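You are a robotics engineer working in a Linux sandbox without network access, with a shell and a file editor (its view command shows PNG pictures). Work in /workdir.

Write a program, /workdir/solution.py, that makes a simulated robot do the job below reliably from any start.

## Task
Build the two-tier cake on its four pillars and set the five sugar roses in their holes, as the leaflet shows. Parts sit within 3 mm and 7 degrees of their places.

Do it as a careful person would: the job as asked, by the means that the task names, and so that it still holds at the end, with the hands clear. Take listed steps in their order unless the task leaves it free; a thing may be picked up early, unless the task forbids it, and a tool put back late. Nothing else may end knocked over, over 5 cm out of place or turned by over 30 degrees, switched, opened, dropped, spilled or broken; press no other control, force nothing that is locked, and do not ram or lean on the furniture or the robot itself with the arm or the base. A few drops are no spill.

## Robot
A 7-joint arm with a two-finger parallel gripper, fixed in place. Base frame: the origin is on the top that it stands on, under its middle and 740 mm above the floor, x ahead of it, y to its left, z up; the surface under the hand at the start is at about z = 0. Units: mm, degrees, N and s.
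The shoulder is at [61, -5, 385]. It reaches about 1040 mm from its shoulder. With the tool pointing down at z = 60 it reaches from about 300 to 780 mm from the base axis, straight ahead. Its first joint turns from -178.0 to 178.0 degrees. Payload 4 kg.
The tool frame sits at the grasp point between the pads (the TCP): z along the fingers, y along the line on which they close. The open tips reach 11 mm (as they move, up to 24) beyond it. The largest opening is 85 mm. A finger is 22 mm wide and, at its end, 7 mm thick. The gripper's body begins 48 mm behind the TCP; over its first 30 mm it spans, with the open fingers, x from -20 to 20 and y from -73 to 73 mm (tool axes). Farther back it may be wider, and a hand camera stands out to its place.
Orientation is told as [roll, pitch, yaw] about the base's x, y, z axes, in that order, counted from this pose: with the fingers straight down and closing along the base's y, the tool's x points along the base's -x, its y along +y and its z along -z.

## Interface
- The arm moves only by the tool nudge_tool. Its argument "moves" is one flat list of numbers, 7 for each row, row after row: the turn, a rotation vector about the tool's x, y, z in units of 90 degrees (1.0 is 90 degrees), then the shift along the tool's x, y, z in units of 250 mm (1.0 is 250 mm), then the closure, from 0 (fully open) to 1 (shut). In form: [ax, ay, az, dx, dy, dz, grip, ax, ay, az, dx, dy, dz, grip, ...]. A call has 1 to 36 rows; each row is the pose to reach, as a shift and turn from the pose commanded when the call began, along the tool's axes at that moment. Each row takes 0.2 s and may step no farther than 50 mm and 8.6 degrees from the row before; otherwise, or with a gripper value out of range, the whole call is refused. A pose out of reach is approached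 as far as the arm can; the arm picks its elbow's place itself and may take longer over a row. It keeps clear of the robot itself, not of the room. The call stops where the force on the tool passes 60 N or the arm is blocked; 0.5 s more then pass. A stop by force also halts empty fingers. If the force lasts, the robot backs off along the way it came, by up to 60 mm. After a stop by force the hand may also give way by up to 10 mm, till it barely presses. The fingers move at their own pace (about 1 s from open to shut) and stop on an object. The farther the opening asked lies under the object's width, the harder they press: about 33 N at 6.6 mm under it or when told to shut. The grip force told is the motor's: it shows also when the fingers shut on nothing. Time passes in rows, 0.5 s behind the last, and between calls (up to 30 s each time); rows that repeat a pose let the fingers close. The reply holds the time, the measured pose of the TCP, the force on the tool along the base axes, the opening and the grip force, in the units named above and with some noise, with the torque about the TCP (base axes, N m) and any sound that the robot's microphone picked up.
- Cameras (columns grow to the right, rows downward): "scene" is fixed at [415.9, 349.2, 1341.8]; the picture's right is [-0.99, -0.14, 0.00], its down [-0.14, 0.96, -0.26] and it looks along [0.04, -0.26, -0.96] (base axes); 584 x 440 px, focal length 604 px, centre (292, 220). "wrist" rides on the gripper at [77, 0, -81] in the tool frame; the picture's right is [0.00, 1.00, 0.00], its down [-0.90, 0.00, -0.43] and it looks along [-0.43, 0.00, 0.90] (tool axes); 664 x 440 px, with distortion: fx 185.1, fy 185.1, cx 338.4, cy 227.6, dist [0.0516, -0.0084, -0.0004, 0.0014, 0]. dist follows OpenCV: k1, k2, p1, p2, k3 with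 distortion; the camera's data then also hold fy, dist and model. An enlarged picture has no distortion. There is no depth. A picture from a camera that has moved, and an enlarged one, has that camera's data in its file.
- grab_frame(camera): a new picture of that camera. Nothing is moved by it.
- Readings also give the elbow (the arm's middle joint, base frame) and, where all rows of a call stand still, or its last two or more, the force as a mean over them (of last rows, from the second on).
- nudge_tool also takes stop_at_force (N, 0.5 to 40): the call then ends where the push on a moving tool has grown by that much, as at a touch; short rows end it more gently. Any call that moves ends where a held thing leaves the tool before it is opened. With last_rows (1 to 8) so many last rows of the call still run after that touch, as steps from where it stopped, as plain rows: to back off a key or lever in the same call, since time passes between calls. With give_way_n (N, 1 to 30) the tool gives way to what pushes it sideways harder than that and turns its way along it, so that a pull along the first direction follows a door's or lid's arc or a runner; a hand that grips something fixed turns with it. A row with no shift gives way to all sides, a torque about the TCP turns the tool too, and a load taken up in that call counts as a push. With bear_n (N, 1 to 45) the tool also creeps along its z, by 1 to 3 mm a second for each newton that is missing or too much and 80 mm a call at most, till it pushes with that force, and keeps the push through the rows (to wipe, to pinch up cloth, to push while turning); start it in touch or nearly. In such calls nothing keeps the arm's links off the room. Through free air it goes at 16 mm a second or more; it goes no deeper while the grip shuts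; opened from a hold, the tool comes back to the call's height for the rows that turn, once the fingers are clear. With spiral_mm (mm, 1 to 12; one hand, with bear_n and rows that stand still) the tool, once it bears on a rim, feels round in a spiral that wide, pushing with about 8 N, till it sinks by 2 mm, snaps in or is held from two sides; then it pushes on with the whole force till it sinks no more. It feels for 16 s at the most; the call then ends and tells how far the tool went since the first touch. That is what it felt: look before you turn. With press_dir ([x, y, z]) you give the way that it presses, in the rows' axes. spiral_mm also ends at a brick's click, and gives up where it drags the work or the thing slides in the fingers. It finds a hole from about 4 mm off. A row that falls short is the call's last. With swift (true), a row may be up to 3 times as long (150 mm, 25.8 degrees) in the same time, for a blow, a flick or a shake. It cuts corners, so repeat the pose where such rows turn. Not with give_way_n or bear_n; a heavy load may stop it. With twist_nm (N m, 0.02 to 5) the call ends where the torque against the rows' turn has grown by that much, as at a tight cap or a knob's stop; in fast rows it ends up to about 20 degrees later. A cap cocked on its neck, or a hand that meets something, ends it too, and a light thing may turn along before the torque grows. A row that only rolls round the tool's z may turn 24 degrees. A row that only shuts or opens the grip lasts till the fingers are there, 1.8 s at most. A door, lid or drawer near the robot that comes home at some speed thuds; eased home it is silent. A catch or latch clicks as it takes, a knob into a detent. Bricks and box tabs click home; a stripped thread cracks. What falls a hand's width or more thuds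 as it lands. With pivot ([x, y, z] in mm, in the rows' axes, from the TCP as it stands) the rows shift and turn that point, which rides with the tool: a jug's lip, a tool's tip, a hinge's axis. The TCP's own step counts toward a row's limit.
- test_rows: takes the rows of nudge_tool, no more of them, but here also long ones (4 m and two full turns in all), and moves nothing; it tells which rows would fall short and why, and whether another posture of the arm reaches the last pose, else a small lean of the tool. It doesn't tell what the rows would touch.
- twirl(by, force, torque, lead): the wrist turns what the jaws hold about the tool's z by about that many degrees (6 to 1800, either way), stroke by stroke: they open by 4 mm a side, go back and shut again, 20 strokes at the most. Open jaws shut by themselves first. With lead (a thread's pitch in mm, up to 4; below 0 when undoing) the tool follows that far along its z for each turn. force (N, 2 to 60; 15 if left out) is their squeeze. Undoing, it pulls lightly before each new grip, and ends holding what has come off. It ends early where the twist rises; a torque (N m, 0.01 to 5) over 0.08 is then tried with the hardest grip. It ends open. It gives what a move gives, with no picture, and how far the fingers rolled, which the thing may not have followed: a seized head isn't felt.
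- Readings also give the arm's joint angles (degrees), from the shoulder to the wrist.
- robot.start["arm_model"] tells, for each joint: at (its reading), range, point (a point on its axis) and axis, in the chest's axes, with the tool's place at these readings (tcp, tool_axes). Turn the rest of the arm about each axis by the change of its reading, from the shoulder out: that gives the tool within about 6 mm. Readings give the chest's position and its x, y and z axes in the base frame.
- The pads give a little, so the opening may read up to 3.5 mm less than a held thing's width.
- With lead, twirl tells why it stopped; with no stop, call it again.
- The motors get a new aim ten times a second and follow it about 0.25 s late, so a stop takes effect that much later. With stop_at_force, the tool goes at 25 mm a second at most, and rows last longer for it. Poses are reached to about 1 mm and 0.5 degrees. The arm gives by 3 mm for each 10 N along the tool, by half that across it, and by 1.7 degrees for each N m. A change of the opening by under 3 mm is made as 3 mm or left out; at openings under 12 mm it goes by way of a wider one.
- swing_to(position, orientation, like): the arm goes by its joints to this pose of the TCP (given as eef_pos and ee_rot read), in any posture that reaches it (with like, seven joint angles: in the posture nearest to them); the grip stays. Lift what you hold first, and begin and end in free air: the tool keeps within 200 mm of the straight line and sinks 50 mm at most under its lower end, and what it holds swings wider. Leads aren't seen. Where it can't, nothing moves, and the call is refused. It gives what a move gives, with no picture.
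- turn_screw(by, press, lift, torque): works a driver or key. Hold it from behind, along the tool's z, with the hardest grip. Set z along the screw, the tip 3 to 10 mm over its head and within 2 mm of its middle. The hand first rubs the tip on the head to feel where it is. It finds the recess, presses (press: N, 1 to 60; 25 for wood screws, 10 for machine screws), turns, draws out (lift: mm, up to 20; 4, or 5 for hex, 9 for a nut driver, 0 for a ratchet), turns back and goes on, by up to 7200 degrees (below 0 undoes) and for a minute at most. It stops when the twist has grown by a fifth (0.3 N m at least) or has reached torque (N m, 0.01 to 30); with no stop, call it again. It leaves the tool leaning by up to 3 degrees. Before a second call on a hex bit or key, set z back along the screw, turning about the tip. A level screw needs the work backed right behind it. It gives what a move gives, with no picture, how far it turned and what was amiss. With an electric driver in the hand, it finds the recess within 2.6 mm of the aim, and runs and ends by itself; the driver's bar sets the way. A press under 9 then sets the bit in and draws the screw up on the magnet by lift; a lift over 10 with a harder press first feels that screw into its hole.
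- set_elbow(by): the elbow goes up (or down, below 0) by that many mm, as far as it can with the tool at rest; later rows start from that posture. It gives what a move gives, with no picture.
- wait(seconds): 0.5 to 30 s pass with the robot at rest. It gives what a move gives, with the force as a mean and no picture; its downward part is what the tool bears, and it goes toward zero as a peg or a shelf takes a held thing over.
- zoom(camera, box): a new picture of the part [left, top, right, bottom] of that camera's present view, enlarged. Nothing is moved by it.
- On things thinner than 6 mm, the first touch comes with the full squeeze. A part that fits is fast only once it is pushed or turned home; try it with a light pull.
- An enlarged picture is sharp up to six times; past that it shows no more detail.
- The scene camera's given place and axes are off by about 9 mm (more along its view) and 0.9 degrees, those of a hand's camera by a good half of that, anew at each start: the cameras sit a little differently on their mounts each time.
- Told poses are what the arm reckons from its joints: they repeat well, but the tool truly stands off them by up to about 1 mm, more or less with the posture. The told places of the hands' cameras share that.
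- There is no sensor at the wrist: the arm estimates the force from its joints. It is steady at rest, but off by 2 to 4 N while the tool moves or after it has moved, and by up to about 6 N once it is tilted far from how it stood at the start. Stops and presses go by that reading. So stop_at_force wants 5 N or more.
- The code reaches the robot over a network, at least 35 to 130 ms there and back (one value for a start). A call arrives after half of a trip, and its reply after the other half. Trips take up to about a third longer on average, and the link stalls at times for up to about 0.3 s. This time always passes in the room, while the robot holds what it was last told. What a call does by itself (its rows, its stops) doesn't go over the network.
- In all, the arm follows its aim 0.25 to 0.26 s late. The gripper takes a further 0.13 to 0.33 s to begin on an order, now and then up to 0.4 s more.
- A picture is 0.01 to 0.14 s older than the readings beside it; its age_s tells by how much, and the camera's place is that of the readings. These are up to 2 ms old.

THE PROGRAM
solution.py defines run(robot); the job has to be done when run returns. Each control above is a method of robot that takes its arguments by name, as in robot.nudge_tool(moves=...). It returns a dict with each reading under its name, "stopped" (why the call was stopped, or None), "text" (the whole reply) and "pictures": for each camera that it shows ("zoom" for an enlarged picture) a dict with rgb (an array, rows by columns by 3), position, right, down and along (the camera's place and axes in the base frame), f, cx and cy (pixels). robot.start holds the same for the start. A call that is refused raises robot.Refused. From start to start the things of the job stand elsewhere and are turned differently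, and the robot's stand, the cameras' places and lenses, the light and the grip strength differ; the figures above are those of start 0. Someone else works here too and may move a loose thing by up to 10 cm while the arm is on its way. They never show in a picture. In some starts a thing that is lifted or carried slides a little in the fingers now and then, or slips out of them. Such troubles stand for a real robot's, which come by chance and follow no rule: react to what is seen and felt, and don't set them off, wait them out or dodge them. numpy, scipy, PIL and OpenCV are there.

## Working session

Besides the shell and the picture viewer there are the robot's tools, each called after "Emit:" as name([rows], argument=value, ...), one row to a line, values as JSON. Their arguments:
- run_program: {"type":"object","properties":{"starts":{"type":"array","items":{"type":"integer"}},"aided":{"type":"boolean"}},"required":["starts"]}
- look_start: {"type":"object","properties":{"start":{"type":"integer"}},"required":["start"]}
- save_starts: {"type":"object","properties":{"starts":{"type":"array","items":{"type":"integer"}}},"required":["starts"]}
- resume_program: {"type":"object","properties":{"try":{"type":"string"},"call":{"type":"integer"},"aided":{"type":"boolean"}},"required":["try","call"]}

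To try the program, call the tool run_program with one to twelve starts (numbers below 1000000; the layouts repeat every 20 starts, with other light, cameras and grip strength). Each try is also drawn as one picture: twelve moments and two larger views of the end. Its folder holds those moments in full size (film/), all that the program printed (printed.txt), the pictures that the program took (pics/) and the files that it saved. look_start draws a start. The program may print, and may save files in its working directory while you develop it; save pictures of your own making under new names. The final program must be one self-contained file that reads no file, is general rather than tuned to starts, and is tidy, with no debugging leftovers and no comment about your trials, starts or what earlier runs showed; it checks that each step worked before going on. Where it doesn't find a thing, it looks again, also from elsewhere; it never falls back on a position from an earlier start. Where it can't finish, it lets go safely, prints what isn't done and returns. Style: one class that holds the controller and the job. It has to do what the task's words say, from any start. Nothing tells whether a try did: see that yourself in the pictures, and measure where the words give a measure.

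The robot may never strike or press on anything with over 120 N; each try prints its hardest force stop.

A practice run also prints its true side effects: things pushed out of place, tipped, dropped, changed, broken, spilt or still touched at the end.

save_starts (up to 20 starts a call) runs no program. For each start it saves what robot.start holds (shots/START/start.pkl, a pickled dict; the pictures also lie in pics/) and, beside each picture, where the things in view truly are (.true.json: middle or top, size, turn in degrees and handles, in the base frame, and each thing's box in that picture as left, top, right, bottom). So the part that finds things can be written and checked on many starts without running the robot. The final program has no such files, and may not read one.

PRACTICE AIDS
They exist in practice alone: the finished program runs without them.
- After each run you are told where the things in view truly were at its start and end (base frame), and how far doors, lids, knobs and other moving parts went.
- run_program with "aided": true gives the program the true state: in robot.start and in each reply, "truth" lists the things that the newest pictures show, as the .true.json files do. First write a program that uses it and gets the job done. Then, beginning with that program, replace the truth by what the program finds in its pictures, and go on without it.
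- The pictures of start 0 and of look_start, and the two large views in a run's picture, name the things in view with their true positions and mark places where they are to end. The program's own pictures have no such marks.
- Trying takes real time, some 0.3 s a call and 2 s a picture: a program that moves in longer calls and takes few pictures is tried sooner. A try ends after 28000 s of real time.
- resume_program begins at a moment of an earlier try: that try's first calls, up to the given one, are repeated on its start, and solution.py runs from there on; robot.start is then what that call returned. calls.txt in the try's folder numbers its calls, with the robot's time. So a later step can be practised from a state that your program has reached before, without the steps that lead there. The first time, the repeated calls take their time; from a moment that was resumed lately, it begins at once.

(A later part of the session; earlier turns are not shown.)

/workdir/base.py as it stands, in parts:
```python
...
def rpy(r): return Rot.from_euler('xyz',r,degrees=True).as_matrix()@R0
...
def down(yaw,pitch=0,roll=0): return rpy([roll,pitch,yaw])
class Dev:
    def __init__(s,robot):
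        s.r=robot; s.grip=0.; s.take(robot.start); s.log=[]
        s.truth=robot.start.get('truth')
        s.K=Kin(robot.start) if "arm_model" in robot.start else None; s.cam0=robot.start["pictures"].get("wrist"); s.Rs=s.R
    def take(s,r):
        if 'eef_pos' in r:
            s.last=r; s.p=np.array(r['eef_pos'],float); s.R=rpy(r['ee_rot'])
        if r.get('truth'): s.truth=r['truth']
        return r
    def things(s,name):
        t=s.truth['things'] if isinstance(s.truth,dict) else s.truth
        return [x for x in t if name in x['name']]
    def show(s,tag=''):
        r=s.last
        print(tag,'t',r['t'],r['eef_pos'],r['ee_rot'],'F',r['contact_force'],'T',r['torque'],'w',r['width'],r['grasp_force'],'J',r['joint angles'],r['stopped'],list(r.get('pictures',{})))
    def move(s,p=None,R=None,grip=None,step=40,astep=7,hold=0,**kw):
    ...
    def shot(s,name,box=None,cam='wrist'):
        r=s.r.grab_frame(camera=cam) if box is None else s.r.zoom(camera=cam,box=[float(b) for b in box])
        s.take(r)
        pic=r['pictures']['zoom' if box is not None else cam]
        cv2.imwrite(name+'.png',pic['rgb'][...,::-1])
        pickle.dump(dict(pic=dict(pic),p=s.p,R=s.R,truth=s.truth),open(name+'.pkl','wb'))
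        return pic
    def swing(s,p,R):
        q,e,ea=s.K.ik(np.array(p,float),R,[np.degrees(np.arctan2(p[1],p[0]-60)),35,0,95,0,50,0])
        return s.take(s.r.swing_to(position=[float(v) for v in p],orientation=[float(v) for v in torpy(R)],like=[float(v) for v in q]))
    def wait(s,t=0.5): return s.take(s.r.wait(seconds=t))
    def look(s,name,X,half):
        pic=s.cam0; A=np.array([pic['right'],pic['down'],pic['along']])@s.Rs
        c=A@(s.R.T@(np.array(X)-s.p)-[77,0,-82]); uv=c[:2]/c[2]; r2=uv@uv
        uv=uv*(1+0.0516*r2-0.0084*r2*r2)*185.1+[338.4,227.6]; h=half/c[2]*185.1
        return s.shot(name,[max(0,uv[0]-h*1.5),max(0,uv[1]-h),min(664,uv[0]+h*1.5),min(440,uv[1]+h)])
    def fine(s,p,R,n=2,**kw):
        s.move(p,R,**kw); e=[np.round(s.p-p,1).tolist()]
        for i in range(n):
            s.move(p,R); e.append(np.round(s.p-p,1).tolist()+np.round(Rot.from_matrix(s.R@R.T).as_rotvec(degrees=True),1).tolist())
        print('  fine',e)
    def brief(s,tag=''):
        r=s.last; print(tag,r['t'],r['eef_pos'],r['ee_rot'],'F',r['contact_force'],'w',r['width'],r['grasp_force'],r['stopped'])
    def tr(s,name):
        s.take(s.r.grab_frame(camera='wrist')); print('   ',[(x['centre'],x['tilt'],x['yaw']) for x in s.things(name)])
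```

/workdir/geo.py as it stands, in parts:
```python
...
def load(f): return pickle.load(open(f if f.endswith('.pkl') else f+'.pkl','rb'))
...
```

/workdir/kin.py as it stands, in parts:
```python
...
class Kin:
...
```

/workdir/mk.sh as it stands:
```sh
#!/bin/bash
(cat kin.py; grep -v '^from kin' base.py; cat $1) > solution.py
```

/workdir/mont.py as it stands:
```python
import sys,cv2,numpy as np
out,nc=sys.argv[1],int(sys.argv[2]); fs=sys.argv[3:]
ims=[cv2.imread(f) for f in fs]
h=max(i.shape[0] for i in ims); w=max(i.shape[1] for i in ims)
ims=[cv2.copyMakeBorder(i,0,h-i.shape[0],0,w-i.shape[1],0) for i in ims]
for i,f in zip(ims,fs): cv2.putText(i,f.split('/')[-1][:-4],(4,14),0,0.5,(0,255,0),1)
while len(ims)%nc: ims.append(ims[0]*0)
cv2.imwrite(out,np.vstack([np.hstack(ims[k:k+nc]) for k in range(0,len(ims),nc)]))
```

```bash
cd /workdir; D=runs/007_start7; head -62 $D/printed.txt | sed 's/, -178.0)/)/g; s/\.0,/,/g; s/\.0\]/]/g' | cut -c1-150; python3 mont.py tmp/a.png 3 $D/ph.png $D/pi2.png $D/r0.png $D/r1.png $D/ri0.png $D/rd.png
```

```text
  fine [[0.1, 0.1, -1.1], [0.2, 0.1, -0.1, 0, -0.1, 0.1], [0.2, 0.1, -0.1, 0, -0.1, 0.1]]
pre 13.8 [647.5, 11.2, 105.7] [0.5, 0.5, -178] F [-0.8, 0.2, 10.3] w 39.1 0.8 None
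grip 15.3 [644.9, 12, 99.1] [0.2, -0.1, -178.1] F [-1.5, -0.6, 1.7] w 17.1 30.6 None
lift 17.2 [644.6, 12.1, 200.6] [0.2, -0.1, -178.1] F [1.1, 1.1, -0.1] w 17.1 30.6 None
  fine [[0.3, 0, -0.2], [0.8, 0.1, -0.5, 0.1, -0.1, 0], [-0.4, -0.7, -0.9, 0.1, 0, 0]]
over 20.5 [461.3, -44.4, 173.1] [-0.1, 0, -178] F [1.7, -0.3, 0.5] w 17.1 30.5 None
ins 23.7 [460.7, -43.9, 124.4] [0.2, -0.1, -178] F [-2.1, -2, 2.6] w 17.1 30.7 None
    [([462, -44, 100], 0), ([650, -38, 73], 3, -179.0), ([651, -89, 73], 2), ([651, -138, 73], 0)]
w 24.9 [460.7, -43.9, 124.3] [0.2, -0.1, -178] F [-1.9, -1.9, 2.4] w 17.1 30.5 None
ins 26.2 [460.8, -44, 117.9] [0.1, -0.1, -178] F [-2.5, -2.7, 2.3] w 17.1 29.7 None
    [([462, -44, 93], 0), ([650, -38, 73], 3, -179.0), ([651, -89, 73], 2), ([651, -138, 73], 0)]
open 27.4 [461.6, -43.3, 117.6] [-0.2, 0.2, -178] F [-1, 0.3, 0.6] w 34.5 0.2 None
    [([462, -44, 92], 0, -177.0), ([650, -38, 73], 3, -179.0), ([651, -89, 73], 2), ([651, -138, 73], 0)]
  fine [[-0.1, 0.6, 0.2], [0.3, -0.1, 0.2, 0.2, -0.4, 0], [-0.2, -1, 0, 0.2, 0.3, -0]]
pre 34.3 [647.8, -36.3, 99.2] [0.3, 0.1, -178] F [-0.4, -1.8, 2.3] w 38.3 1.0 None
grip 35.7 [647.5, -36.5, 99] [0.4, 0, -178] F [-1.2, -2.3, 1.3] w 17.1 30.4 None
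lift 37.5 [648.5, -37.6, 200.2] [-0.1, -0.1, -178] F [-0.8, -1, 0] w 17.1 30.2 None
  fine [[0.1, -0.3, -0.7], [-0.2, -0.2, -0.3, -0.3, 0.2, 0], [0.7, 0.1, 0.7, 0.4, 0.2, -0]]
over 41.5 [465.1, -94.5, 174.7] [-0.4, -0.2, -178] F [0.1, 1.8, 0.2] w 17.1 30.4 None
ins 44.5 [463.2, -94.8, 136.4] [-0.1, 0.1, -178] F [0, -0.1, -1.9] w 17.1 30.9 stopped in row 12: the force on the tool changed by as much as was aske
    [([462, -44, 92], 0, -177.0), ([465, -95, 111], 3, -179.0), ([650, -86, 73], 2), ([651, -138, 73], 0)]
w 45.6 [463.4, -94.8, 136.8] [-0.1, -0.1, -178] F [-1.9, -0.1, -1.3] w 17.1 29.7 None
ins 46.7 [463.3, -94.5, 133.7] [0.3, 0, -178.1] F [-3.9, 0.4, 4.4] w 17.1 30.9 None
    [([462, -44, 91], 0, -177.0), ([466, -95, 108], 3, -179.0), ([650, -86, 73], 2), ([651, -138, 73], 0)]
open 48.6 [462.9, -94.5, 133.7] [0.3, 0.2, -178] F [0.6, 0.6, 0.4] w 34.5 0.0 None
    [([461, -44, 92], 0, -177.0), ([464, -96, 92], 0, -177.0), ([650, -86, 73], 2), ([651, -138, 73], 0)]
  fine [[-0.1, 0.5, -0.3], [0.8, -0.4, -0.2, 0.1, 0.1, -0], [-0.6, -0.3, 0.1, -0.3, -0.3, -0]]
pre 55.3 [652.1, -90, 104.6] [0.4, 0.2, -178] F [-0.8, 1, 8] w 38.9 0.9 None
grip 56.6 [649.7, -88.9, 99.2] [-0.3, 0.1, -178] F [-0.3, 1, -0.1] w 17.1 30.7 None
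lift 58.4 [650.3, -88.9, 200] [0.1, -0.2, -178] F [0.1, 1.4, 0.9] w 17.1 29.9 None
  fine [[1, 0.4, 0.3], [-0.4, 0.1, -0.6, 0.2, 0.1, -0], [-0.5, 0.1, 0.5, -0.2, -0.2, 0.1]]
over 62.2 [512.1, -39.9, 174.5] [0.2, 0.2, -177.9] F [-0.4, 0.7, -0.2] w 17.1 30.8 None
ins 65.5 [512, -41.8, 123.2] [0.2, -0.1, -178.2] F [-1.4, -3, 4.4] w 17.1 30.6 None
    [([461, -44, 92], 0, -177.0), ([464, -96, 92], 0, -177.0), ([513, -42, 98], 1), ([653, -139, 73], 0)]
w 66.6 [512, -41.7, 122.9] [0.2, -0.1, -178.2] F [-1.2, -3, 3.9] w 17.1 30.6 None
ins 67.8 [511.9, -41.7, 116.9] [0.1, -0.1, -178.2] F [-1.5, -2.7, 4.8] w 17.1 30.4 None
    [([461, -44, 92], 0, -177.0), ([464, -96, 92], 0, -177.0), ([513, -42, 92], 1), ([653, -139, 73], 0)]
open 69.4 [511.9, -41.7, 116.9] [0.2, -0.1, -178.2] F [0.1, 0.6, 2.6] w 34.5 0.1 None
    [([461, -45, 92], 0, -177.0), ([464, -96, 92], 0, -177.0), ([513, -42, 92], 0), ([653, -139, 73], 0)]
  fine [[0.4, 0.5, -0.5], [-0.4, -0.3, 0.4, -0.4, 0.2, -0.1], [0.6, 0.7, -0.1, 0.3, 0.2, 0.4]]
pre 76.2 [650.4, -138.5, 98.8] [0.1, 0.2, -178.1] F [0, 1.1, 1] w 38.3 0.0 None
grip 77.5 [650.5, -138.6, 98.9] [0.1, 0.3, -178.1] F [0.1, 1.2, 1.1] w 17.1 29.9 None
lift 79.3 [650.9, -137.5, 200] [0.1, -0.2, -178.1] F [-0.8, 1, 0.2] w 17.1 29.8 None
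  fine [[0.9, -0.5, 0.3], [-0.1, 0.3, 0, 0.1, 0.1, -0.1], [-0, 0.6, 0.2, -0.2, -0.3, 0.4]]
over 83.2 [514.3, -92.3, 174.2] [0.2, 0.3, -177.6] F [-0.8, 0.8, 1.4] w 17.1 30.1 None
ins 86.4 [513.3, -93.7, 121.9] [0.1, -0.2, -178.2] F [-2.4, -0.5, 1] w 17.1 30.2 None
    [([461, -45, 92], 0, -177.0), ([464, -96, 92], 0, -177.0), ([513, -42, 92], 0), ([515, -94, 96], 1)]
w 87.6 [513.3, -93.8, 122.3] [0.1, -0.2, -178.2] F [-2, -0.7, 1] w 17.1 30.5 None
ins 88.7 [513.4, -94, 118] [-0.3, 0, -178.2] F [-3.7, 1.4, 6.5] w 17.1 30.4 None
    [([461, -45, 92], 0, -177.0), ([464, -96, 92], 0, -177.0), ([513, -42, 92], 0), ([515, -94, 92], 0)]
open 90.0 [514.4, -93.2, 117.3] [-0.4, 0, -178.2] F [0.1, -0.1, 0.9] w 34.5 0.1 None
    [([461, -44, 92], 0, -177.0), ([464, -96, 92], 0, -177.0), ([513, -42, 92], 0, -179.0), ([515, -94, 92], 0)]
  fine [[0.7, -0.1, 0.6], [-0.2, 0.1, 0.2, 0.2, -0.2, -0.2], [-0.2, 0.1, 0.2, 0.2, -0.1, -0.3]]
pre 97.8 [732.2, 80.7, 63.3] [0.1, -0.2, -177.8] F [0.4, -0.3, 1.2] w 46.4 0.1 None
grip 99.4 [732.1, 80.8, 63.5] [0.1, -0.2, -177.8] F [0.3, -0.4, 1.3] w 26.4 30.5 None
lift 101.4 [731.5, 81.1, 200.1] [0.1, -0.1, -177.8] F [0, 1.7, -0.9] w 26.4 30.9 None
    [([732, 81, 175], 0), ([739, -84, 39], 0), ([734, 26, 39], 0), ([741, -139, 39], 0), ([737, -29, 42], 0)]
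  fine [[-0.3, 0.2, -0.3], [0.9, -0.1, -0.2, 0.3, 0.3, -0.2], [-0.7, -0.4, -0.3, -0.1, -0.1, -0.2]]
over 106.1 [549.3, -66.5, 136.7] [0.1, 0.1, -178.2] F [1.3, 0.8, 0.8] w 26.4 31.1 None
ins 108.4 [550.5, -66.1, 110.2] [0.1, 0.1, -177.7] F [-2.6, -0.1, 16.1] w 26.4 30.5 None
    [([551, -66, 85], 0), ([739, -84, 39], 0), ([734, 26, 39], 0), ([741, -139, 39], 0), ([737, -29, 42], 0)]
open 110.6 [550.3, -66.1, 109.8] [0.1, 0.1, -177.7] F [-1.1, -0.2, 2.1] w 38.3 0.1 None
```

View /workdir/tmp/a.png

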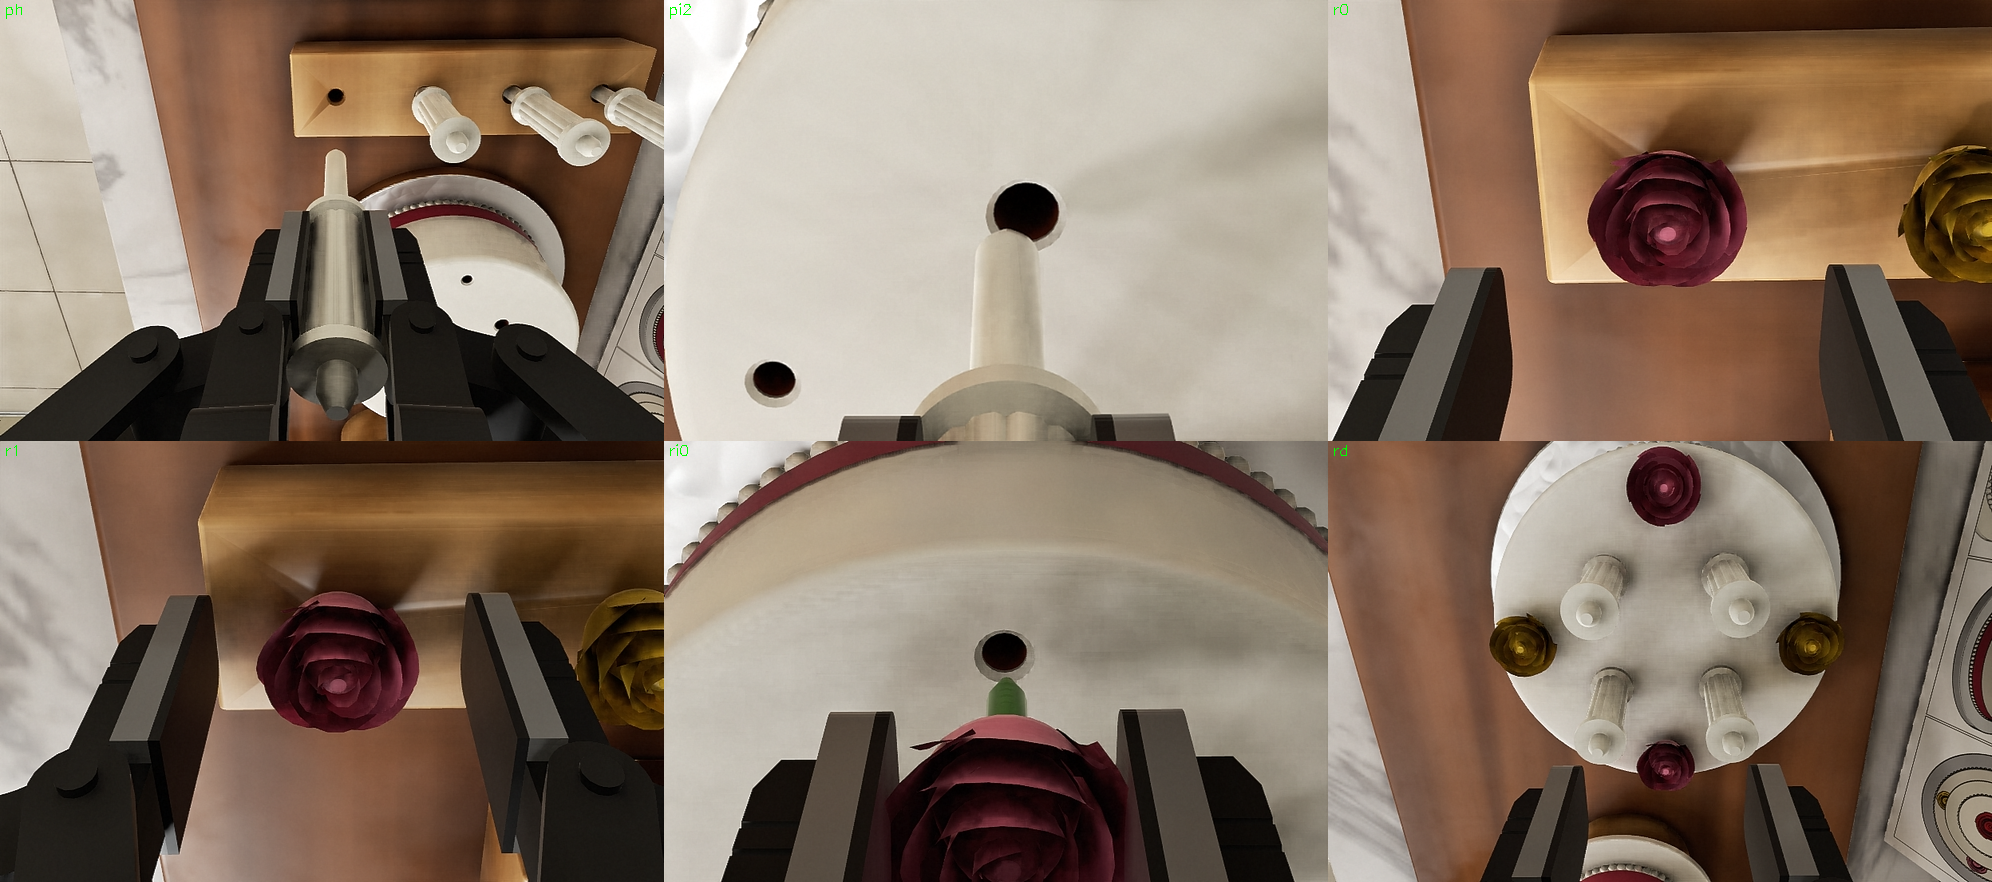

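```bash
cd /workdir; python3 - <<'E'
s=open('base.py').read()
s=s.replace("s.r=robot; s.grip=0.; s.take(robot.start); s.log=[]","s.r=robot; s.truth=None; s.take(robot.wait(seconds=0.5)); s.log=[]; s.grip=max(0,1-s.last['width']/85.2) if s.last['grasp_force']<5 else 1.")
s=s.replace("""s.K=Kin(robot.start) if "arm_model" in robot.start else None; s.cam0=robot.start["pictures"].get("wrist"); s.Rs=s.R""","""st=pickle.load(open('/workdir/shots/7/start.pkl','rb')); s.K=Kin(st); s.cam0=st['pictures']['wrist']; s.Rs=rpy(st['ee_rot']); s.sc=robot.grab_frame(camera='scene')['pictures']['scene']""")
s+='''
    def scene(s,name,X,h=55):
        sc=s.sc; A=np.array([sc['right'],sc['down'],sc['along']]); c=A@(np.array(X)-sc['position']); uv=c[:2]/c[2]*sc['f']+[sc['cx'],sc['cy']]
        s.shot(name,[max(0,uv[0]-h*1.33),max(0,uv[1]-h),min(584,uv[0]+h*1.33),min(440,uv[1]+h)],'scene')
def side(az,th,sg=1):
    u=np.array([np.cos(np.radians(az)),np.sin(np.radians(az)),0]); t=np.radians(th)
    z=-u*np.cos(t)-np.array([0,0,1])*np.sin(t); x=sg*np.cross([0,0,1],u)
    return np.array([x,np.cross(z,x),z]).T,u
'''
open('base.py','w').write(s)
E
cat > e4.py <<'E'
def run(robot):
    d=Dev(robot)
    C=np.array([281.6,-46.6,0]); L=np.array([488,-68.3,0.]); Z=np.array([0,0,1.])
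    az=92; sg=-1
    R,u=side(az,20,sg)
    d.move([400,120,250],down(180),grip=1-16/85.2); d.show('a')
    d.move(C+150*u+Z*150,R); d.show('b')
    def at(rim,R,dz=10): return rim-R[:,2]*dz
    rim=C+62*u+Z*57.6
    d.move(at(rim+30*u+Z*20,R),R); d.fine(at(rim+30*u,R),R,1,step=5,stop_at_force=8); d.show('c'); d.scene('a0',d.p,75); d.look('a1',rim,60)
    d.move(at(rim,R),R,step=5,stop_at_force=8); d.show('in'); d.look('a2',rim,60); d.tr('small')
    R2,_=side(az,8.5,sg)
    rim2=C+59.2*u+Z*(56+14+5.5)
    d.move(at(rim2,R2),R2,step=3,astep=2); d.brief('raise'); d.look('a3',rim,60); d.tr('small')
    d.move(grip=1); d.brief('grip'); d.tr('small')
    R3,_=side(az,0,sg)
    d.move(at(rim2+Z*30,R3),R3,step=4,astep=1.2); d.brief('lift'); d.tr('small'); d.wait(); d.brief('w')
    d.move(at(C+62*u+Z*200,R3),R3,step=10); d.show('up'); d.tr('small'); d.look('a4',d.p-52*u,70)
    d.move(at(L+62*u+Z*200,R3),R3,step=15); d.show('over'); d.tr('small')
    d.move(at(L+62*u+Z*165,R3),R3,step=10); d.show('over'); d.tr('small'); d.look('a5',d.p-52*u,70); d.scene('a6',d.p,75)
E
./mk.sh e4.py
```

```text
(no output)
```

Emit:
resume_program(try="007_start7", call=160, aided=true)

```text
start 7: the program ran to its end; ended at 208 s after 29 calls; force stops 0; side effects: tier upper broken; tier upper is still touched; picture: runs/008_start7/film.png
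truly, at the start (base frame, mm): large iced cake middle [488.0, -69.0, 50.0], turned -178.0 degrees; cake pillar middle [645.0, 12.0, 73.0], turned -178.0 degrees; cake pillar middle [648.0, -37.0, 73.0], turned -178.0 degrees; cake pillar middle [650.0, -89.0, 73.0], turned -178.0 degrees; cake pillar middle [651.0, -138.0, 73.0], turned -178.0 degrees; pink sugar rose middle [732.0, 81.0, 39.0], turned -178.0 degrees; pink sugar rose middle [739.0, -84.0, 39.0], turned -178.0 degrees; yellow sugar rose middle [735.0, 26.0, 39.0], turned -178.0 degrees; yellow sugar rose middle [741.0, -139.0, 39.0], turned -178.0 degrees; small iced cake middle [282.0, -47.0, 74.0], turned -178.0 degrees; red sugar rose middle [737.0, -29.0, 42.0], turned -178.0 degrees; beech riser middle [282.0, -47.0, 28.0], turned -178.0 degrees; wooden pastry board middle [487.0, -39.0, 6.0], turned -178.0 degrees
truly, at the end (base frame, mm): large iced cake middle [488.0, -69.0, 50.0], turned -178.0 degrees; cake pillar middle [461.0, -45.0, 92.0], turned -177.0 degrees; cake pillar middle [464.0, -95.0, 92.0], turned -178.0 degrees; cake pillar middle [513.0, -42.0, 92.0], turned -179.0 degrees; cake pillar middle [515.0, -94.0, 92.0], turned -178.0 degrees; pink sugar rose middle [550.0, -67.0, 88.0], turned -178.0 degrees; pink sugar rose middle [426.0, -71.0, 88.0], turned -178.0 degrees; yellow sugar rose middle [485.0, -8.0, 88.0], turned -88.0 degrees; small iced cake middle [489.0, -74.0, 171.0], turned -178.0 degrees; red sugar rose middle [736.0, -30.0, 42.0], turned -178.0 degrees; wooden pastry board middle [487.0, -39.0, 6.0], turned -178.0 degrees; pillar holder middle [649.0, -63.0, 29.0], turned -178.0 degrees; beech riser middle [282.0, -47.0, 28.0], turned -178.0 degrees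; rose holder middle [736.0, -29.0, 25.0], turned -178.0 degrees; tiered cake leaflet middle [514.0, -333.0, 133.0], turned -180.0 degrees
a t 184.0 [399.4, 119.6, 250.5] [0.1, 0.0, -179.7] F [0.3, -0.7, 0.4] T [0.12, 0.11, 0.12] w 15.7 0.0 J [14.9, 19.4, -5.5, 115.7, 2.6, 45.0, -21.7] None []
b t 186.6 [276.9, 104.9, 150.4] [69.8, -0.2, -178.0] F [1.3, 0.1, 1.1] T [0.79, 0.11, 0.5] w 15.7 0.1 J [66.8, 64.8, 6.8, 103.4, 24.2, 77.9, -78.7] None []
  fine [[-0.2, 0.5, -0.0], [0.9, -0.6, 0.1, 0.4, 0.2, -0.2]]
c t 190.0 [279.0, 54.1, 61.1] [69.6, -0.2, -178.2] F [0.9, -0.4, 1.9] T [0.82, 0.16, 0.45] w 15.7 0.2 J [64.2, 76.6, 7.6, 104.8, 26.9, 65.0, -83.3] None []
in t 191.9 [278.3, 24.5, 60.7] [70.2, 0.1, -177.7] F [1.8, 0.7, 2.2] T [0.84, 0.24, 0.3] w 15.7 0.1 J [63.9, 77.4, 9.2, 109.1, 28.8, 60.1, -85.0] None []
    [([282.0, -47.0, 74.0], 0, -178.0)]
raise 193.8 [279.8, 23.0, 77.2] [81.6, 0.0, -178.1] F [1.4, 1.0, 0.6] w 15.7 0.4 None
    [([283.0, -53.0, 78.0], 8, -178.0)]
grip 196.1 [279.2, 22.4, 77.7] [81.2, 0.0, -178.1] F [1.6, 0.3, 1.6] w 2.9 26.4 None
    [([282.0, -56.0, 79.0], 14, -178.0)]
lift 198.3 [279.4, 22.9, 105.6] [90.5, -0.1, -178.1] F [-0.8, 0.2, -3.7] w 2.9 26.1 None
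    [([282.0, -54.0, 119.0], 5, -178.0)]
w 199.4 [279.4, 22.8, 105.8] [90.4, -0.2, -178.1] F [-0.8, 0.1, -3.7] w 2.9 25.3 None
up t 202.7 [278.4, 25.8, 199.4] [90.0, -0.2, -178.0] F [0.0, -2.0, -2.8] T [1.01, 0.25, 0.68] w 2.9 26.4 J [67.3, 72.8, 12.3, 109.2, 28.0, 83.0, -80.2] None []
    [([282.0, -51.0, 212.0], 6, -178.0)]
over t 206.2 [486.1, 3.4, 200.4] [89.9, 0.4, -177.7] F [-1.7, 1.1, -1.1] T [1.2, 0.12, 0.89] w 2.9 26.3 J [50.5, 76.8, 22.7, 84.8, 42.8, 88.0, -61.4] None []
    [([490.0, -75.0, 208.0], 11, -178.0)]
over t 207.7 [485.7, 4.4, 164.5] [89.9, 0.0, -178.1] F [-0.5, 1.5, -1.1] T [1.3, 0.22, 0.66] w 2.9 26.2 J [49.4, 81.2, 21.0, 81.1, 42.1, 88.6, -62.6] None []
    [([489.0, -74.0, 171.0], 12, -178.0)]
```

```bash
cd /workdir; D=runs/008_start7; python3 mont.py tmp/a.png 3 $D/a0.png $D/a2.png $D/a3.png $D/a4.png $D/a5.png $D/a6.png
```

```text
(no output)
```

View /workdir/tmp/a.png

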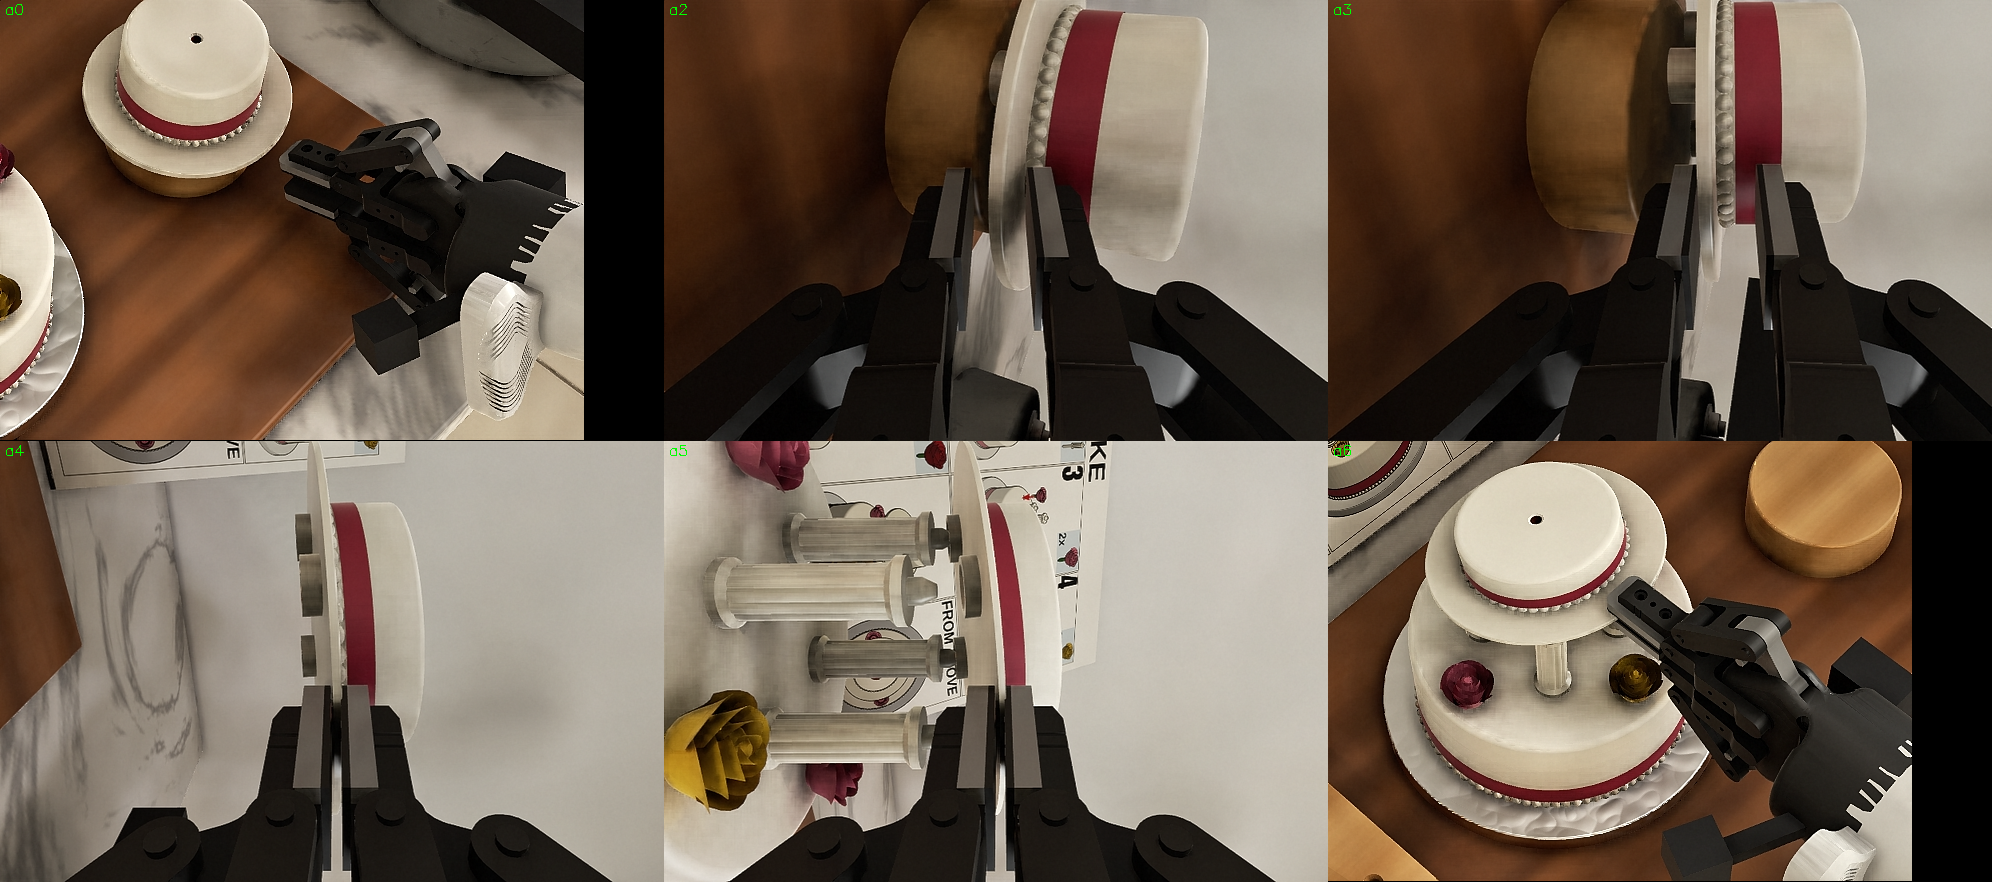

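```bash
cd /workdir; cat > e5.py <<'E'
def run(robot):
    d=Dev(robot)
    C=np.array([281.6,-46.6,0]); L=np.array([488,-68.3,0.]); Z=np.array([0,0,1.])
    R=down(182,-20)
    d.move([400,-47,250],R,grip=0); d.show('a')
    d.move(C+Z*150,R); d.fine(C+Z*128,R,1); d.show('b'); d.look('a0',C+Z*90,70)
    d.move(C+Z*84,R,step=4,stop_at_force=6); d.show('in'); d.look('a1',C+Z*90,70); d.tr('small')
    d.wait(); d.brief('w')
    d.move(grip=1-82/85.2); d.brief('grip'); d.wait(); d.brief('w'); d.tr('small')
    d.move(C+Z*100,R,step=4); d.brief('lift'); d.wait(); d.brief('w'); d.tr('small'); d.look('a2',C+Z*90,70)
    d.move(C+Z*200,R,step=10); d.brief('lift'); d.tr('small'); d.scene('a3',d.p)
    d.move(L+Z*200,R,step=15); d.brief('over'); d.tr('small');d.look('a4',L+Z*170,70)
    d.move(L+Z*(84+93),R,step=3,stop_at_force=6); d.brief('down'); d.tr('small')
    d.move(grip=0); d.brief('open'); d.tr('small')
    d.move(L+Z*240,R,step=5); d.brief('up'); d.tr('small'); d.scene('a5',L+Z*150)
E
./mk.sh e5.py
```

```text
(no output)
```

Emit:
resume_program(try="007_start7", call=160, aided=true)

```text
start 7: the program ran to its end; ended at 208 s after 31 calls; force stops 0; side effects: none; picture: runs/009_start7/film.png
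truly, at the start (base frame, mm): large iced cake middle [488.0, -69.0, 50.0], turned -178.0 degrees; cake pillar middle [645.0, 12.0, 73.0], turned -178.0 degrees; cake pillar middle [648.0, -37.0, 73.0], turned -178.0 degrees; cake pillar middle [650.0, -89.0, 73.0], turned -178.0 degrees; cake pillar middle [651.0, -138.0, 73.0], turned -178.0 degrees; pink sugar rose middle [732.0, 81.0, 39.0], turned -178.0 degrees; pink sugar rose middle [739.0, -84.0, 39.0], turned -178.0 degrees; yellow sugar rose middle [735.0, 26.0, 39.0], turned -178.0 degrees; yellow sugar rose middle [741.0, -139.0, 39.0], turned -178.0 degrees; small iced cake middle [282.0, -47.0, 74.0], turned -178.0 degrees; red sugar rose middle [737.0, -29.0, 42.0], turned -178.0 degrees; beech riser middle [282.0, -47.0, 28.0], turned -178.0 degrees; wooden pastry board middle [487.0, -39.0, 6.0], turned -178.0 degrees
truly, at the end (base frame, mm): large iced cake middle [488.0, -69.0, 50.0], turned -178.0 degrees; cake pillar middle [461.0, -44.0, 92.0], turned -177.0 degrees; cake pillar middle [464.0, -95.0, 92.0], turned -178.0 degrees; cake pillar middle [513.0, -42.0, 92.0], turned -179.0 degrees; cake pillar middle [515.0, -94.0, 92.0], turned -178.0 degrees; pink sugar rose middle [550.0, -67.0, 88.0], turned -178.0 degrees; pink sugar rose middle [426.0, -71.0, 88.0], turned -178.0 degrees; yellow sugar rose middle [485.0, -8.0, 88.0], turned -88.0 degrees; yellow sugar rose middle [490.0, -131.0, 88.0], turned 92.0 degrees; small iced cake middle [284.0, -48.0, 74.0], turned -175.0 degrees; red sugar rose middle [736.0, -30.0, 42.0], turned -178.0 degrees; wooden pastry board middle [487.0, -39.0, 6.0], turned -178.0 degrees; pillar holder middle [649.0, -63.0, 29.0], turned -178.0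 degrees; beech riser middle [282.0, -47.0, 28.0], turned -178.0 degrees; tiered cake leaflet middle [514.0, -333.0, 133.0], turned -180.0 degrees; rose holder middle [736.0, -29.0, 25.0], turned -178.0 degrees
a t 183.4 [399.9, -47.1, 250.3] [0.0, -20.1, -177.9] F [-0.5, 1.4, -1.6] T [0.06, 0.15, 0.22] w 85.3 0.0 J [-7.0, 30.3, -1.9, 100.9, 3.7, 68.8, 5.3] None []
  fine [[0.7, 0.0, 0.2], [0.8, 0.1, 0.5, -0.4, -0.0, -0.5]]
b t 186.3 [282.4, -46.5, 128.5] [0.4, -20.0, -178.6] F [-1.6, 0.9, 0.8] T [0.08, -0.13, 0.34] w 85.3 0.1 J [-7.7, 36.5, -0.2, 128.7, 6.1, 34.7, 3.3] None []
in t 189.3 [281.4, -46.6, 83.8] [-0.3, -20.1, -177.8] F [0.3, 1.5, 0.9] T [-0.08, 0.22, 0.16] w 85.3 0.2 J [-7.8, 44.2, 0.2, 129.0, 6.7, 26.8, 3.5] None []
    [([282.0, -47.0, 74.0], 0, -178.0)]
w 190.5 [281.4, -46.6, 83.7] [-0.3, -20.1, -177.8] F [0.3, 1.6, 0.9] w 85.3 0.0 None
grip 191.8 [281.4, -46.7, 83.9] [-0.3, -20.1, -177.9] F [0.5, 1.3, 1.4] w 82.4 1.0 None
w 192.8 [281.4, -46.7, 83.9] [-0.3, -20.1, -177.9] F [0.6, 1.3, 1.4] w 82.4 0.7 None
    [([282.0, -47.0, 74.0], 0, -178.0)]
lift 193.7 [280.8, -46.6, 90.0] [-0.3, -20.1, -177.8] F [0.9, 1.5, -0.9] w 82.4 1.1 stopped in row 3: the held thing left the tool; the commanded pose is now the measured one
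w 194.8 [280.8, -46.6, 90.2] [-0.3, -20.1, -177.8] F [0.4, 2.0, -0.3] w 82.4 0.2 None
    [([282.0, -47.0, 74.0], 0, -178.0)]
lift 197.7 [281.5, -46.8, 199.9] [-0.3, -20.0, -177.8] F [-0.6, 1.5, -3.4] w 82.1 0.0 None
    [([284.0, -48.0, 74.0], 0, -175.0)]
over 201.2 [487.7, -68.1, 200.2] [0.1, -19.8, -178.0] F [-1.3, 1.7, -0.2] w 82.1 0.2 None
    [([284.0, -48.0, 74.0], 0, -175.0)]
down 203.5 [488.0, -68.6, 176.8] [0.4, -20.2, -178.1] F [-1.1, 0.0, 2.1] w 82.1 0.0 None
    [([284.0, -48.0, 74.0], 0, -175.0)]
open 204.8 [488.0, -68.5, 176.9] [0.4, -20.1, -178.1] F [-1.2, 0.1, 2.1] w 85.3 0.0 None
    [([284.0, -48.0, 74.0], 0, -175.0)]
up 208.1 [488.2, -68.7, 240.6] [-0.1, -20.0, -178.3] F [-2.3, 2.5, -1.7] w 85.3 0.1 None
    [([284.0, -48.0, 74.0], 0, -175.0)]
```

```bash
cd /workdir; cat > e5.py <<'E'
def run(robot):
    d=Dev(robot)
    C=np.array([281.6,-46.6,0]); L=np.array([488,-68.3,0.]); Z=np.array([0,0,1.])
    R=down(182,-20)
    d.move([400,-47,250],R,grip=0); d.show('a')
    d.move(C+Z*150,R); d.fine(C+Z*128,R,1); d.show('b'); d.look('a0',C+Z*90,70)
    d.move(C+Z*82,R,step=4,stop_at_force=6); d.show('in'); d.look('a1',C+Z*90,70); d.tr('small')
    d.wait(); d.brief('w')
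    for w in [82,78.9,75.8,72.7,69.6]:
        d.move(grip=1-w/85.2); d.brief('grip'); d.wait(); d.brief('w'); d.wait(); d.brief('w')
        if d.last['grasp_force']>3.5: break
    d.tr('small')
    d.move(C+Z*100,R,step=4); d.brief('lift'); d.wait(); d.brief('w'); d.tr('small'); d.look('a2',C+Z*90,70)
    d.move(C+Z*200,R,step=10); d.brief('lift'); d.tr('small'); d.scene('a3',d.p)
    d.move(L+Z*200,R,step=15); d.brief('over'); d.tr('small');d.look('a4',L+Z*170,70)
    d.move(L+Z*(82+93),R,step=3,stop_at_force=6); d.brief('down'); d.tr('small')
    d.move(grip=0); d.brief('open'); d.tr('small')
    d.move(L+Z*240,R,step=5); d.brief('up'); d.tr('small'); d.scene('a5',L+Z*150)
E
./mk.sh e5.py
```

```text
(no output)
```

Emit:
resume_program(try="007_start7", call=160, aided=true)

```text
start 7: the program ran to its end; ended at 219 s after 41 calls; force stops 0; side effects: none; picture: runs/010_start7/film.png
truly, at the start (base frame, mm): large iced cake middle [488.0, -69.0, 50.0], turned -178.0 degrees; cake pillar middle [645.0, 12.0, 73.0], turned -178.0 degrees; cake pillar middle [648.0, -37.0, 73.0], turned -178.0 degrees; cake pillar middle [650.0, -89.0, 73.0], turned -178.0 degrees; cake pillar middle [651.0, -138.0, 73.0], turned -178.0 degrees; pink sugar rose middle [732.0, 81.0, 39.0], turned -178.0 degrees; pink sugar rose middle [739.0, -84.0, 39.0], turned -178.0 degrees; yellow sugar rose middle [735.0, 26.0, 39.0], turned -178.0 degrees; yellow sugar rose middle [741.0, -139.0, 39.0], turned -178.0 degrees; small iced cake middle [282.0, -47.0, 74.0], turned -178.0 degrees; red sugar rose middle [737.0, -29.0, 42.0], turned -178.0 degrees; beech riser middle [282.0, -47.0, 28.0], turned -178.0 degrees; wooden pastry board middle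 [487.0, -39.0, 6.0], turned -178.0 degrees
truly, at the end (base frame, mm): large iced cake middle [493.0, -68.0, 50.0], turned -179.0 degrees; cake pillar middle [467.0, -43.0, 92.0], turned 136.0 degrees; cake pillar middle [467.0, -94.0, 92.0], turned -156.0 degrees; cake pillar middle [518.0, -43.0, 92.0], turned 174.0 degrees; cake pillar middle [519.0, -93.0, 92.0], turned -157.0 degrees; pink sugar rose middle [554.0, -66.0, 88.0], turned -178.0 degrees; pink sugar rose middle [431.0, -70.0, 88.0], turned 179.0 degrees; yellow sugar rose middle [492.0, -7.0, 88.0], turned -89.0 degrees; yellow sugar rose middle [494.0, -130.0, 88.0], turned 91.0 degrees; small iced cake middle [317.0, -72.0, 57.0], turned -15.0 degrees; red sugar rose middle [736.0, -30.0, 42.0], turned -178.0 degrees; wooden pastry board middle [487.0, -39.0, 6.0], turned -178.0 degrees; pillar holder middle [649.0, -63.0, 29.0], turned -178.0 degrees; tiered cake leaflet middle [514.0, -333.0, 133.0], turned -180.0 degrees; beech riser middle [239.0, -35.0, 28.0], turned -173.0 degrees; rose holder middle [736.0, -29.0, 25.0], turned -178.0 degrees
.7, 2.1] T [-0.02, -0.11, 0.32] w 85.3 0.1 J [-7.3, 44.5, 0.4, 129.2, 6.9, 26.0, 3.0] None []
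    [([282.0, -47.0, 74.0], 0, -178.0)]
w 192.0 [281.8, -46.2, 81.6] [0.1, -19.8, -178.0] F [-1.6, 0.7, 2.1] w 85.3 0.1 None
grip 193.3 [282.0, -46.4, 81.8] [-0.2, -19.9, -177.9] F [-1.4, 0.3, 1.9] w 82.4 1.0 None
w 194.3 [282.0, -46.3, 81.8] [-0.2, -20.0, -177.9] F [-1.4, 0.3, 2.0] w 82.4 1.0 None
w 195.4 [281.9, -46.3, 81.8] [-0.2, -20.0, -177.9] F [-1.6, 0.4, 1.9] w 82.4 1.0 None
grip 196.6 [281.8, -46.4, 82.2] [-0.2, -20.0, -177.9] F [-1.8, 1.0, 3.2] w 78.9 1.7 None
w 197.6 [281.8, -46.4, 82.0] [-0.2, -20.0, -177.9] F [-1.7, 0.9, 2.7] w 78.9 1.0 None
w 198.7 [281.8, -46.4, 82.0] [-0.2, -20.0, -177.9] F [-1.6, 1.1, 2.7] w 78.9 0.8 None
grip 200.2 [281.6, -47.1, 81.8] [-0.2, -19.9, -177.9] F [-2.3, 1.0, 1.7] w 80.0 10.0 stopped in row 1: the held thing left the tool; the commanded pose is now the measured one
w 201.3 [282.1, -47.1, 82.7] [-0.2, -19.8, -177.9] F [-1.6, 1.2, 10.2] w 71.3 12.7 None
w 202.4 [281.7, -47.0, 82.1] [-0.1, -19.8, -177.9] F [-2.1, 0.0, 2.0] w 77.1 2.5 None
grip 203.7 [281.8, -47.4, 82.2] [-0.1, -19.8, -177.9] F [-2.1, 0.4, 2.0] w 71.9 0.0 None
w 204.7 [281.7, -47.4, 81.8] [-0.1, -19.8, -177.9] F [-2.3, -0.4, 1.7] w 73.7 3.7 None
w 205.8 [281.7, -47.3, 81.8] [-0.1, -19.8, -177.9] F [-2.3, -0.2, 1.7] w 73.7 3.7 None
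    [([282.0, -47.0, 74.0], 0, -178.0)]
lift 207.4 [281.2, -46.1, 100.3] [-0.1, -19.7, -177.9] F [-3.7, 1.3, -4.3] w 73.1 1.9 None
w 208.5 [281.1, -46.1, 100.0] [-0.1, -19.8, -177.9] F [-3.8, 1.3, -4.3] w 73.1 1.9 None
    [([282.0, -46.0, 91.0], 0, -178.0)]
lift 209.7 [280.9, -46.2, 105.4] [-0.1, -19.8, -177.9] F [-2.3, 1.2, -3.8] w 73.1 1.8 stopped in row 1: the held thing left the tool; the commanded pose is now the measured one
    [([281.0, -46.0, 97.0], 0, -178.0)]
over 213.6 [488.0, -68.0, 200.8] [-0.2, -19.8, -177.9] F [-3.9, -2.0, -6.5] w 73.9 5.5 None
    [([471.0, -69.0, 183.0], 87, -106.0)]
down 215.0 [487.8, -68.5, 198.4] [0.2, -19.8, -177.9] F [-2.9, -0.7, 4.4] w 73.9 4.0 stopped in row 4: the force on the tool changed by as much as was asked; the commanded pose now lies on the row's line, as far along as the tool got
    [([455.0, -69.0, 178.0], 74, -143.0)]
open 216.3 [488.2, -68.3, 198.4] [0.1, -19.8, -178.0] F [-2.7, -0.7, 0.3] w 84.7 0.1 None
    [([316.0, -74.0, 57.0], 154, -15.0)]
up 218.7 [488.3, -68.5, 239.8] [0.1, -19.8, -178.0] F [-0.8, 2.1, -0.1] w 84.7 0.0 None
    [([317.0, -72.0, 57.0], 154, -15.0)]
```

```bash
cd /workdir; D=runs/010_start7; python3 mont.py tmp/a.png 3 $D/a0.png $D/a1.png $D/a2.png $D/a3.png $D/a4.png $D/a5.png
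```

```text
(no output)
```

View /workdir/tmp/a.png

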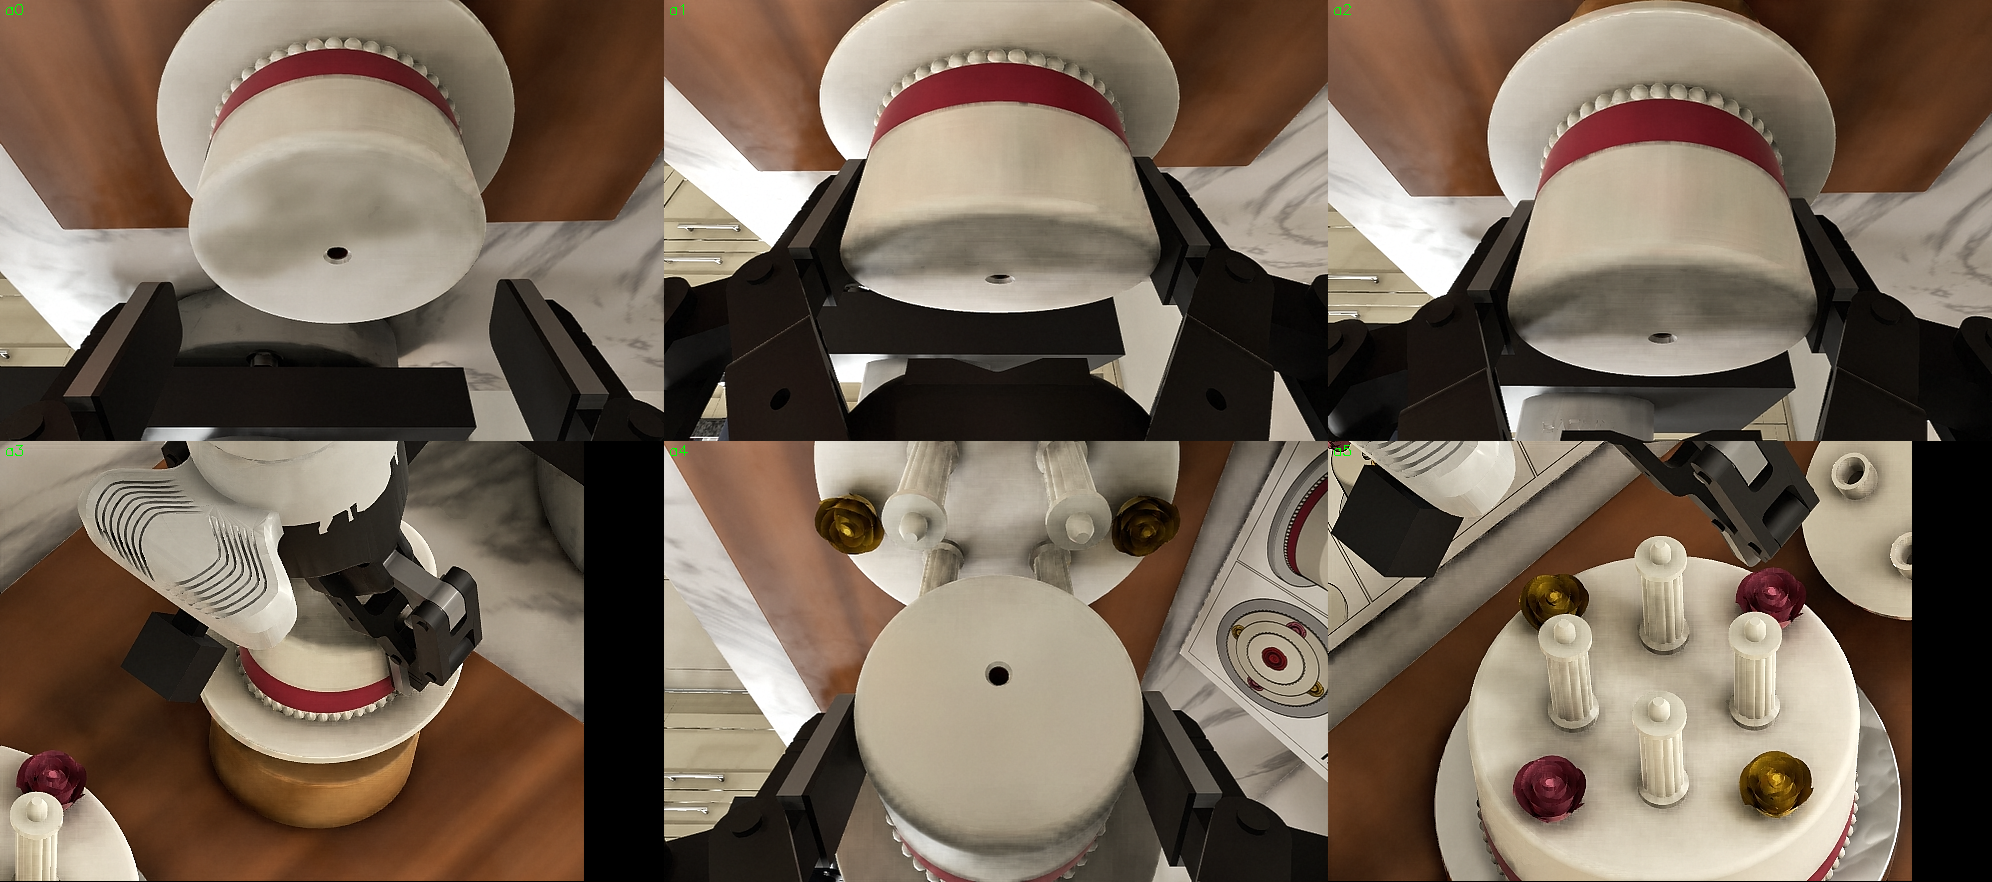

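```bash
cd /workdir; cat > e6.py <<'E'
def run(robot):
    d=Dev(robot); Z=np.array([0,0,1.])
    d.swing([400,-47,300],down(180))
    R=down(182,-20)
    def go(p,**kw):
        for i in range(6):
            d.move(p,R,**kw)
            if not d.last['stopped']: break
            print('     stop',d.last['stopped'][:50],d.last['width'],d.last['grasp_force'])
    def wf(tag,n=2):
        o=[(d.last['width'],d.last['grasp_force'],d.last['contact_force'][2])]
        for i in range(n): d.wait(); o.append((d.last['width'],d.last['grasp_force'],d.last['contact_force'][2]))
        print(tag,o)
    for w in [78,74,70,66,62]:
        d.move([300,-47,160],R,grip=0); d.tr('small')
        c=d.things('small')[0]; C=np.array([*c['centre'][:2],0])+[-0.4,0.4,0]
        if c['tilt']>5: break
        d.fine(C+Z*125,R,1)
        d.move(C+Z*82,R,step=4,stop_at_force=6); d.brief('in')
        d.move(grip=1-w/85.2); wf('grip %d'%w,3); d.tr('small')
        go(C+Z*130,step=5); wf('lift'); d.tr('small'); d.look('h%d'%w,C+Z*140,70)
        go(C+Z*130+[60,60,0],step=10); go(C+Z*130,step=10); wf('moved'); d.tr('small')
        z=d.things('small')[0]['centre'][2]
        go(d.p-Z*(z-74),step=4); d.move(grip=0); wf('open',1); d.tr('small')
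        go(C+Z*130,step=5); d.look('o%d'%w,C+Z*90,70)
E
./mk.sh e6.py
```

```text
(no output)
```

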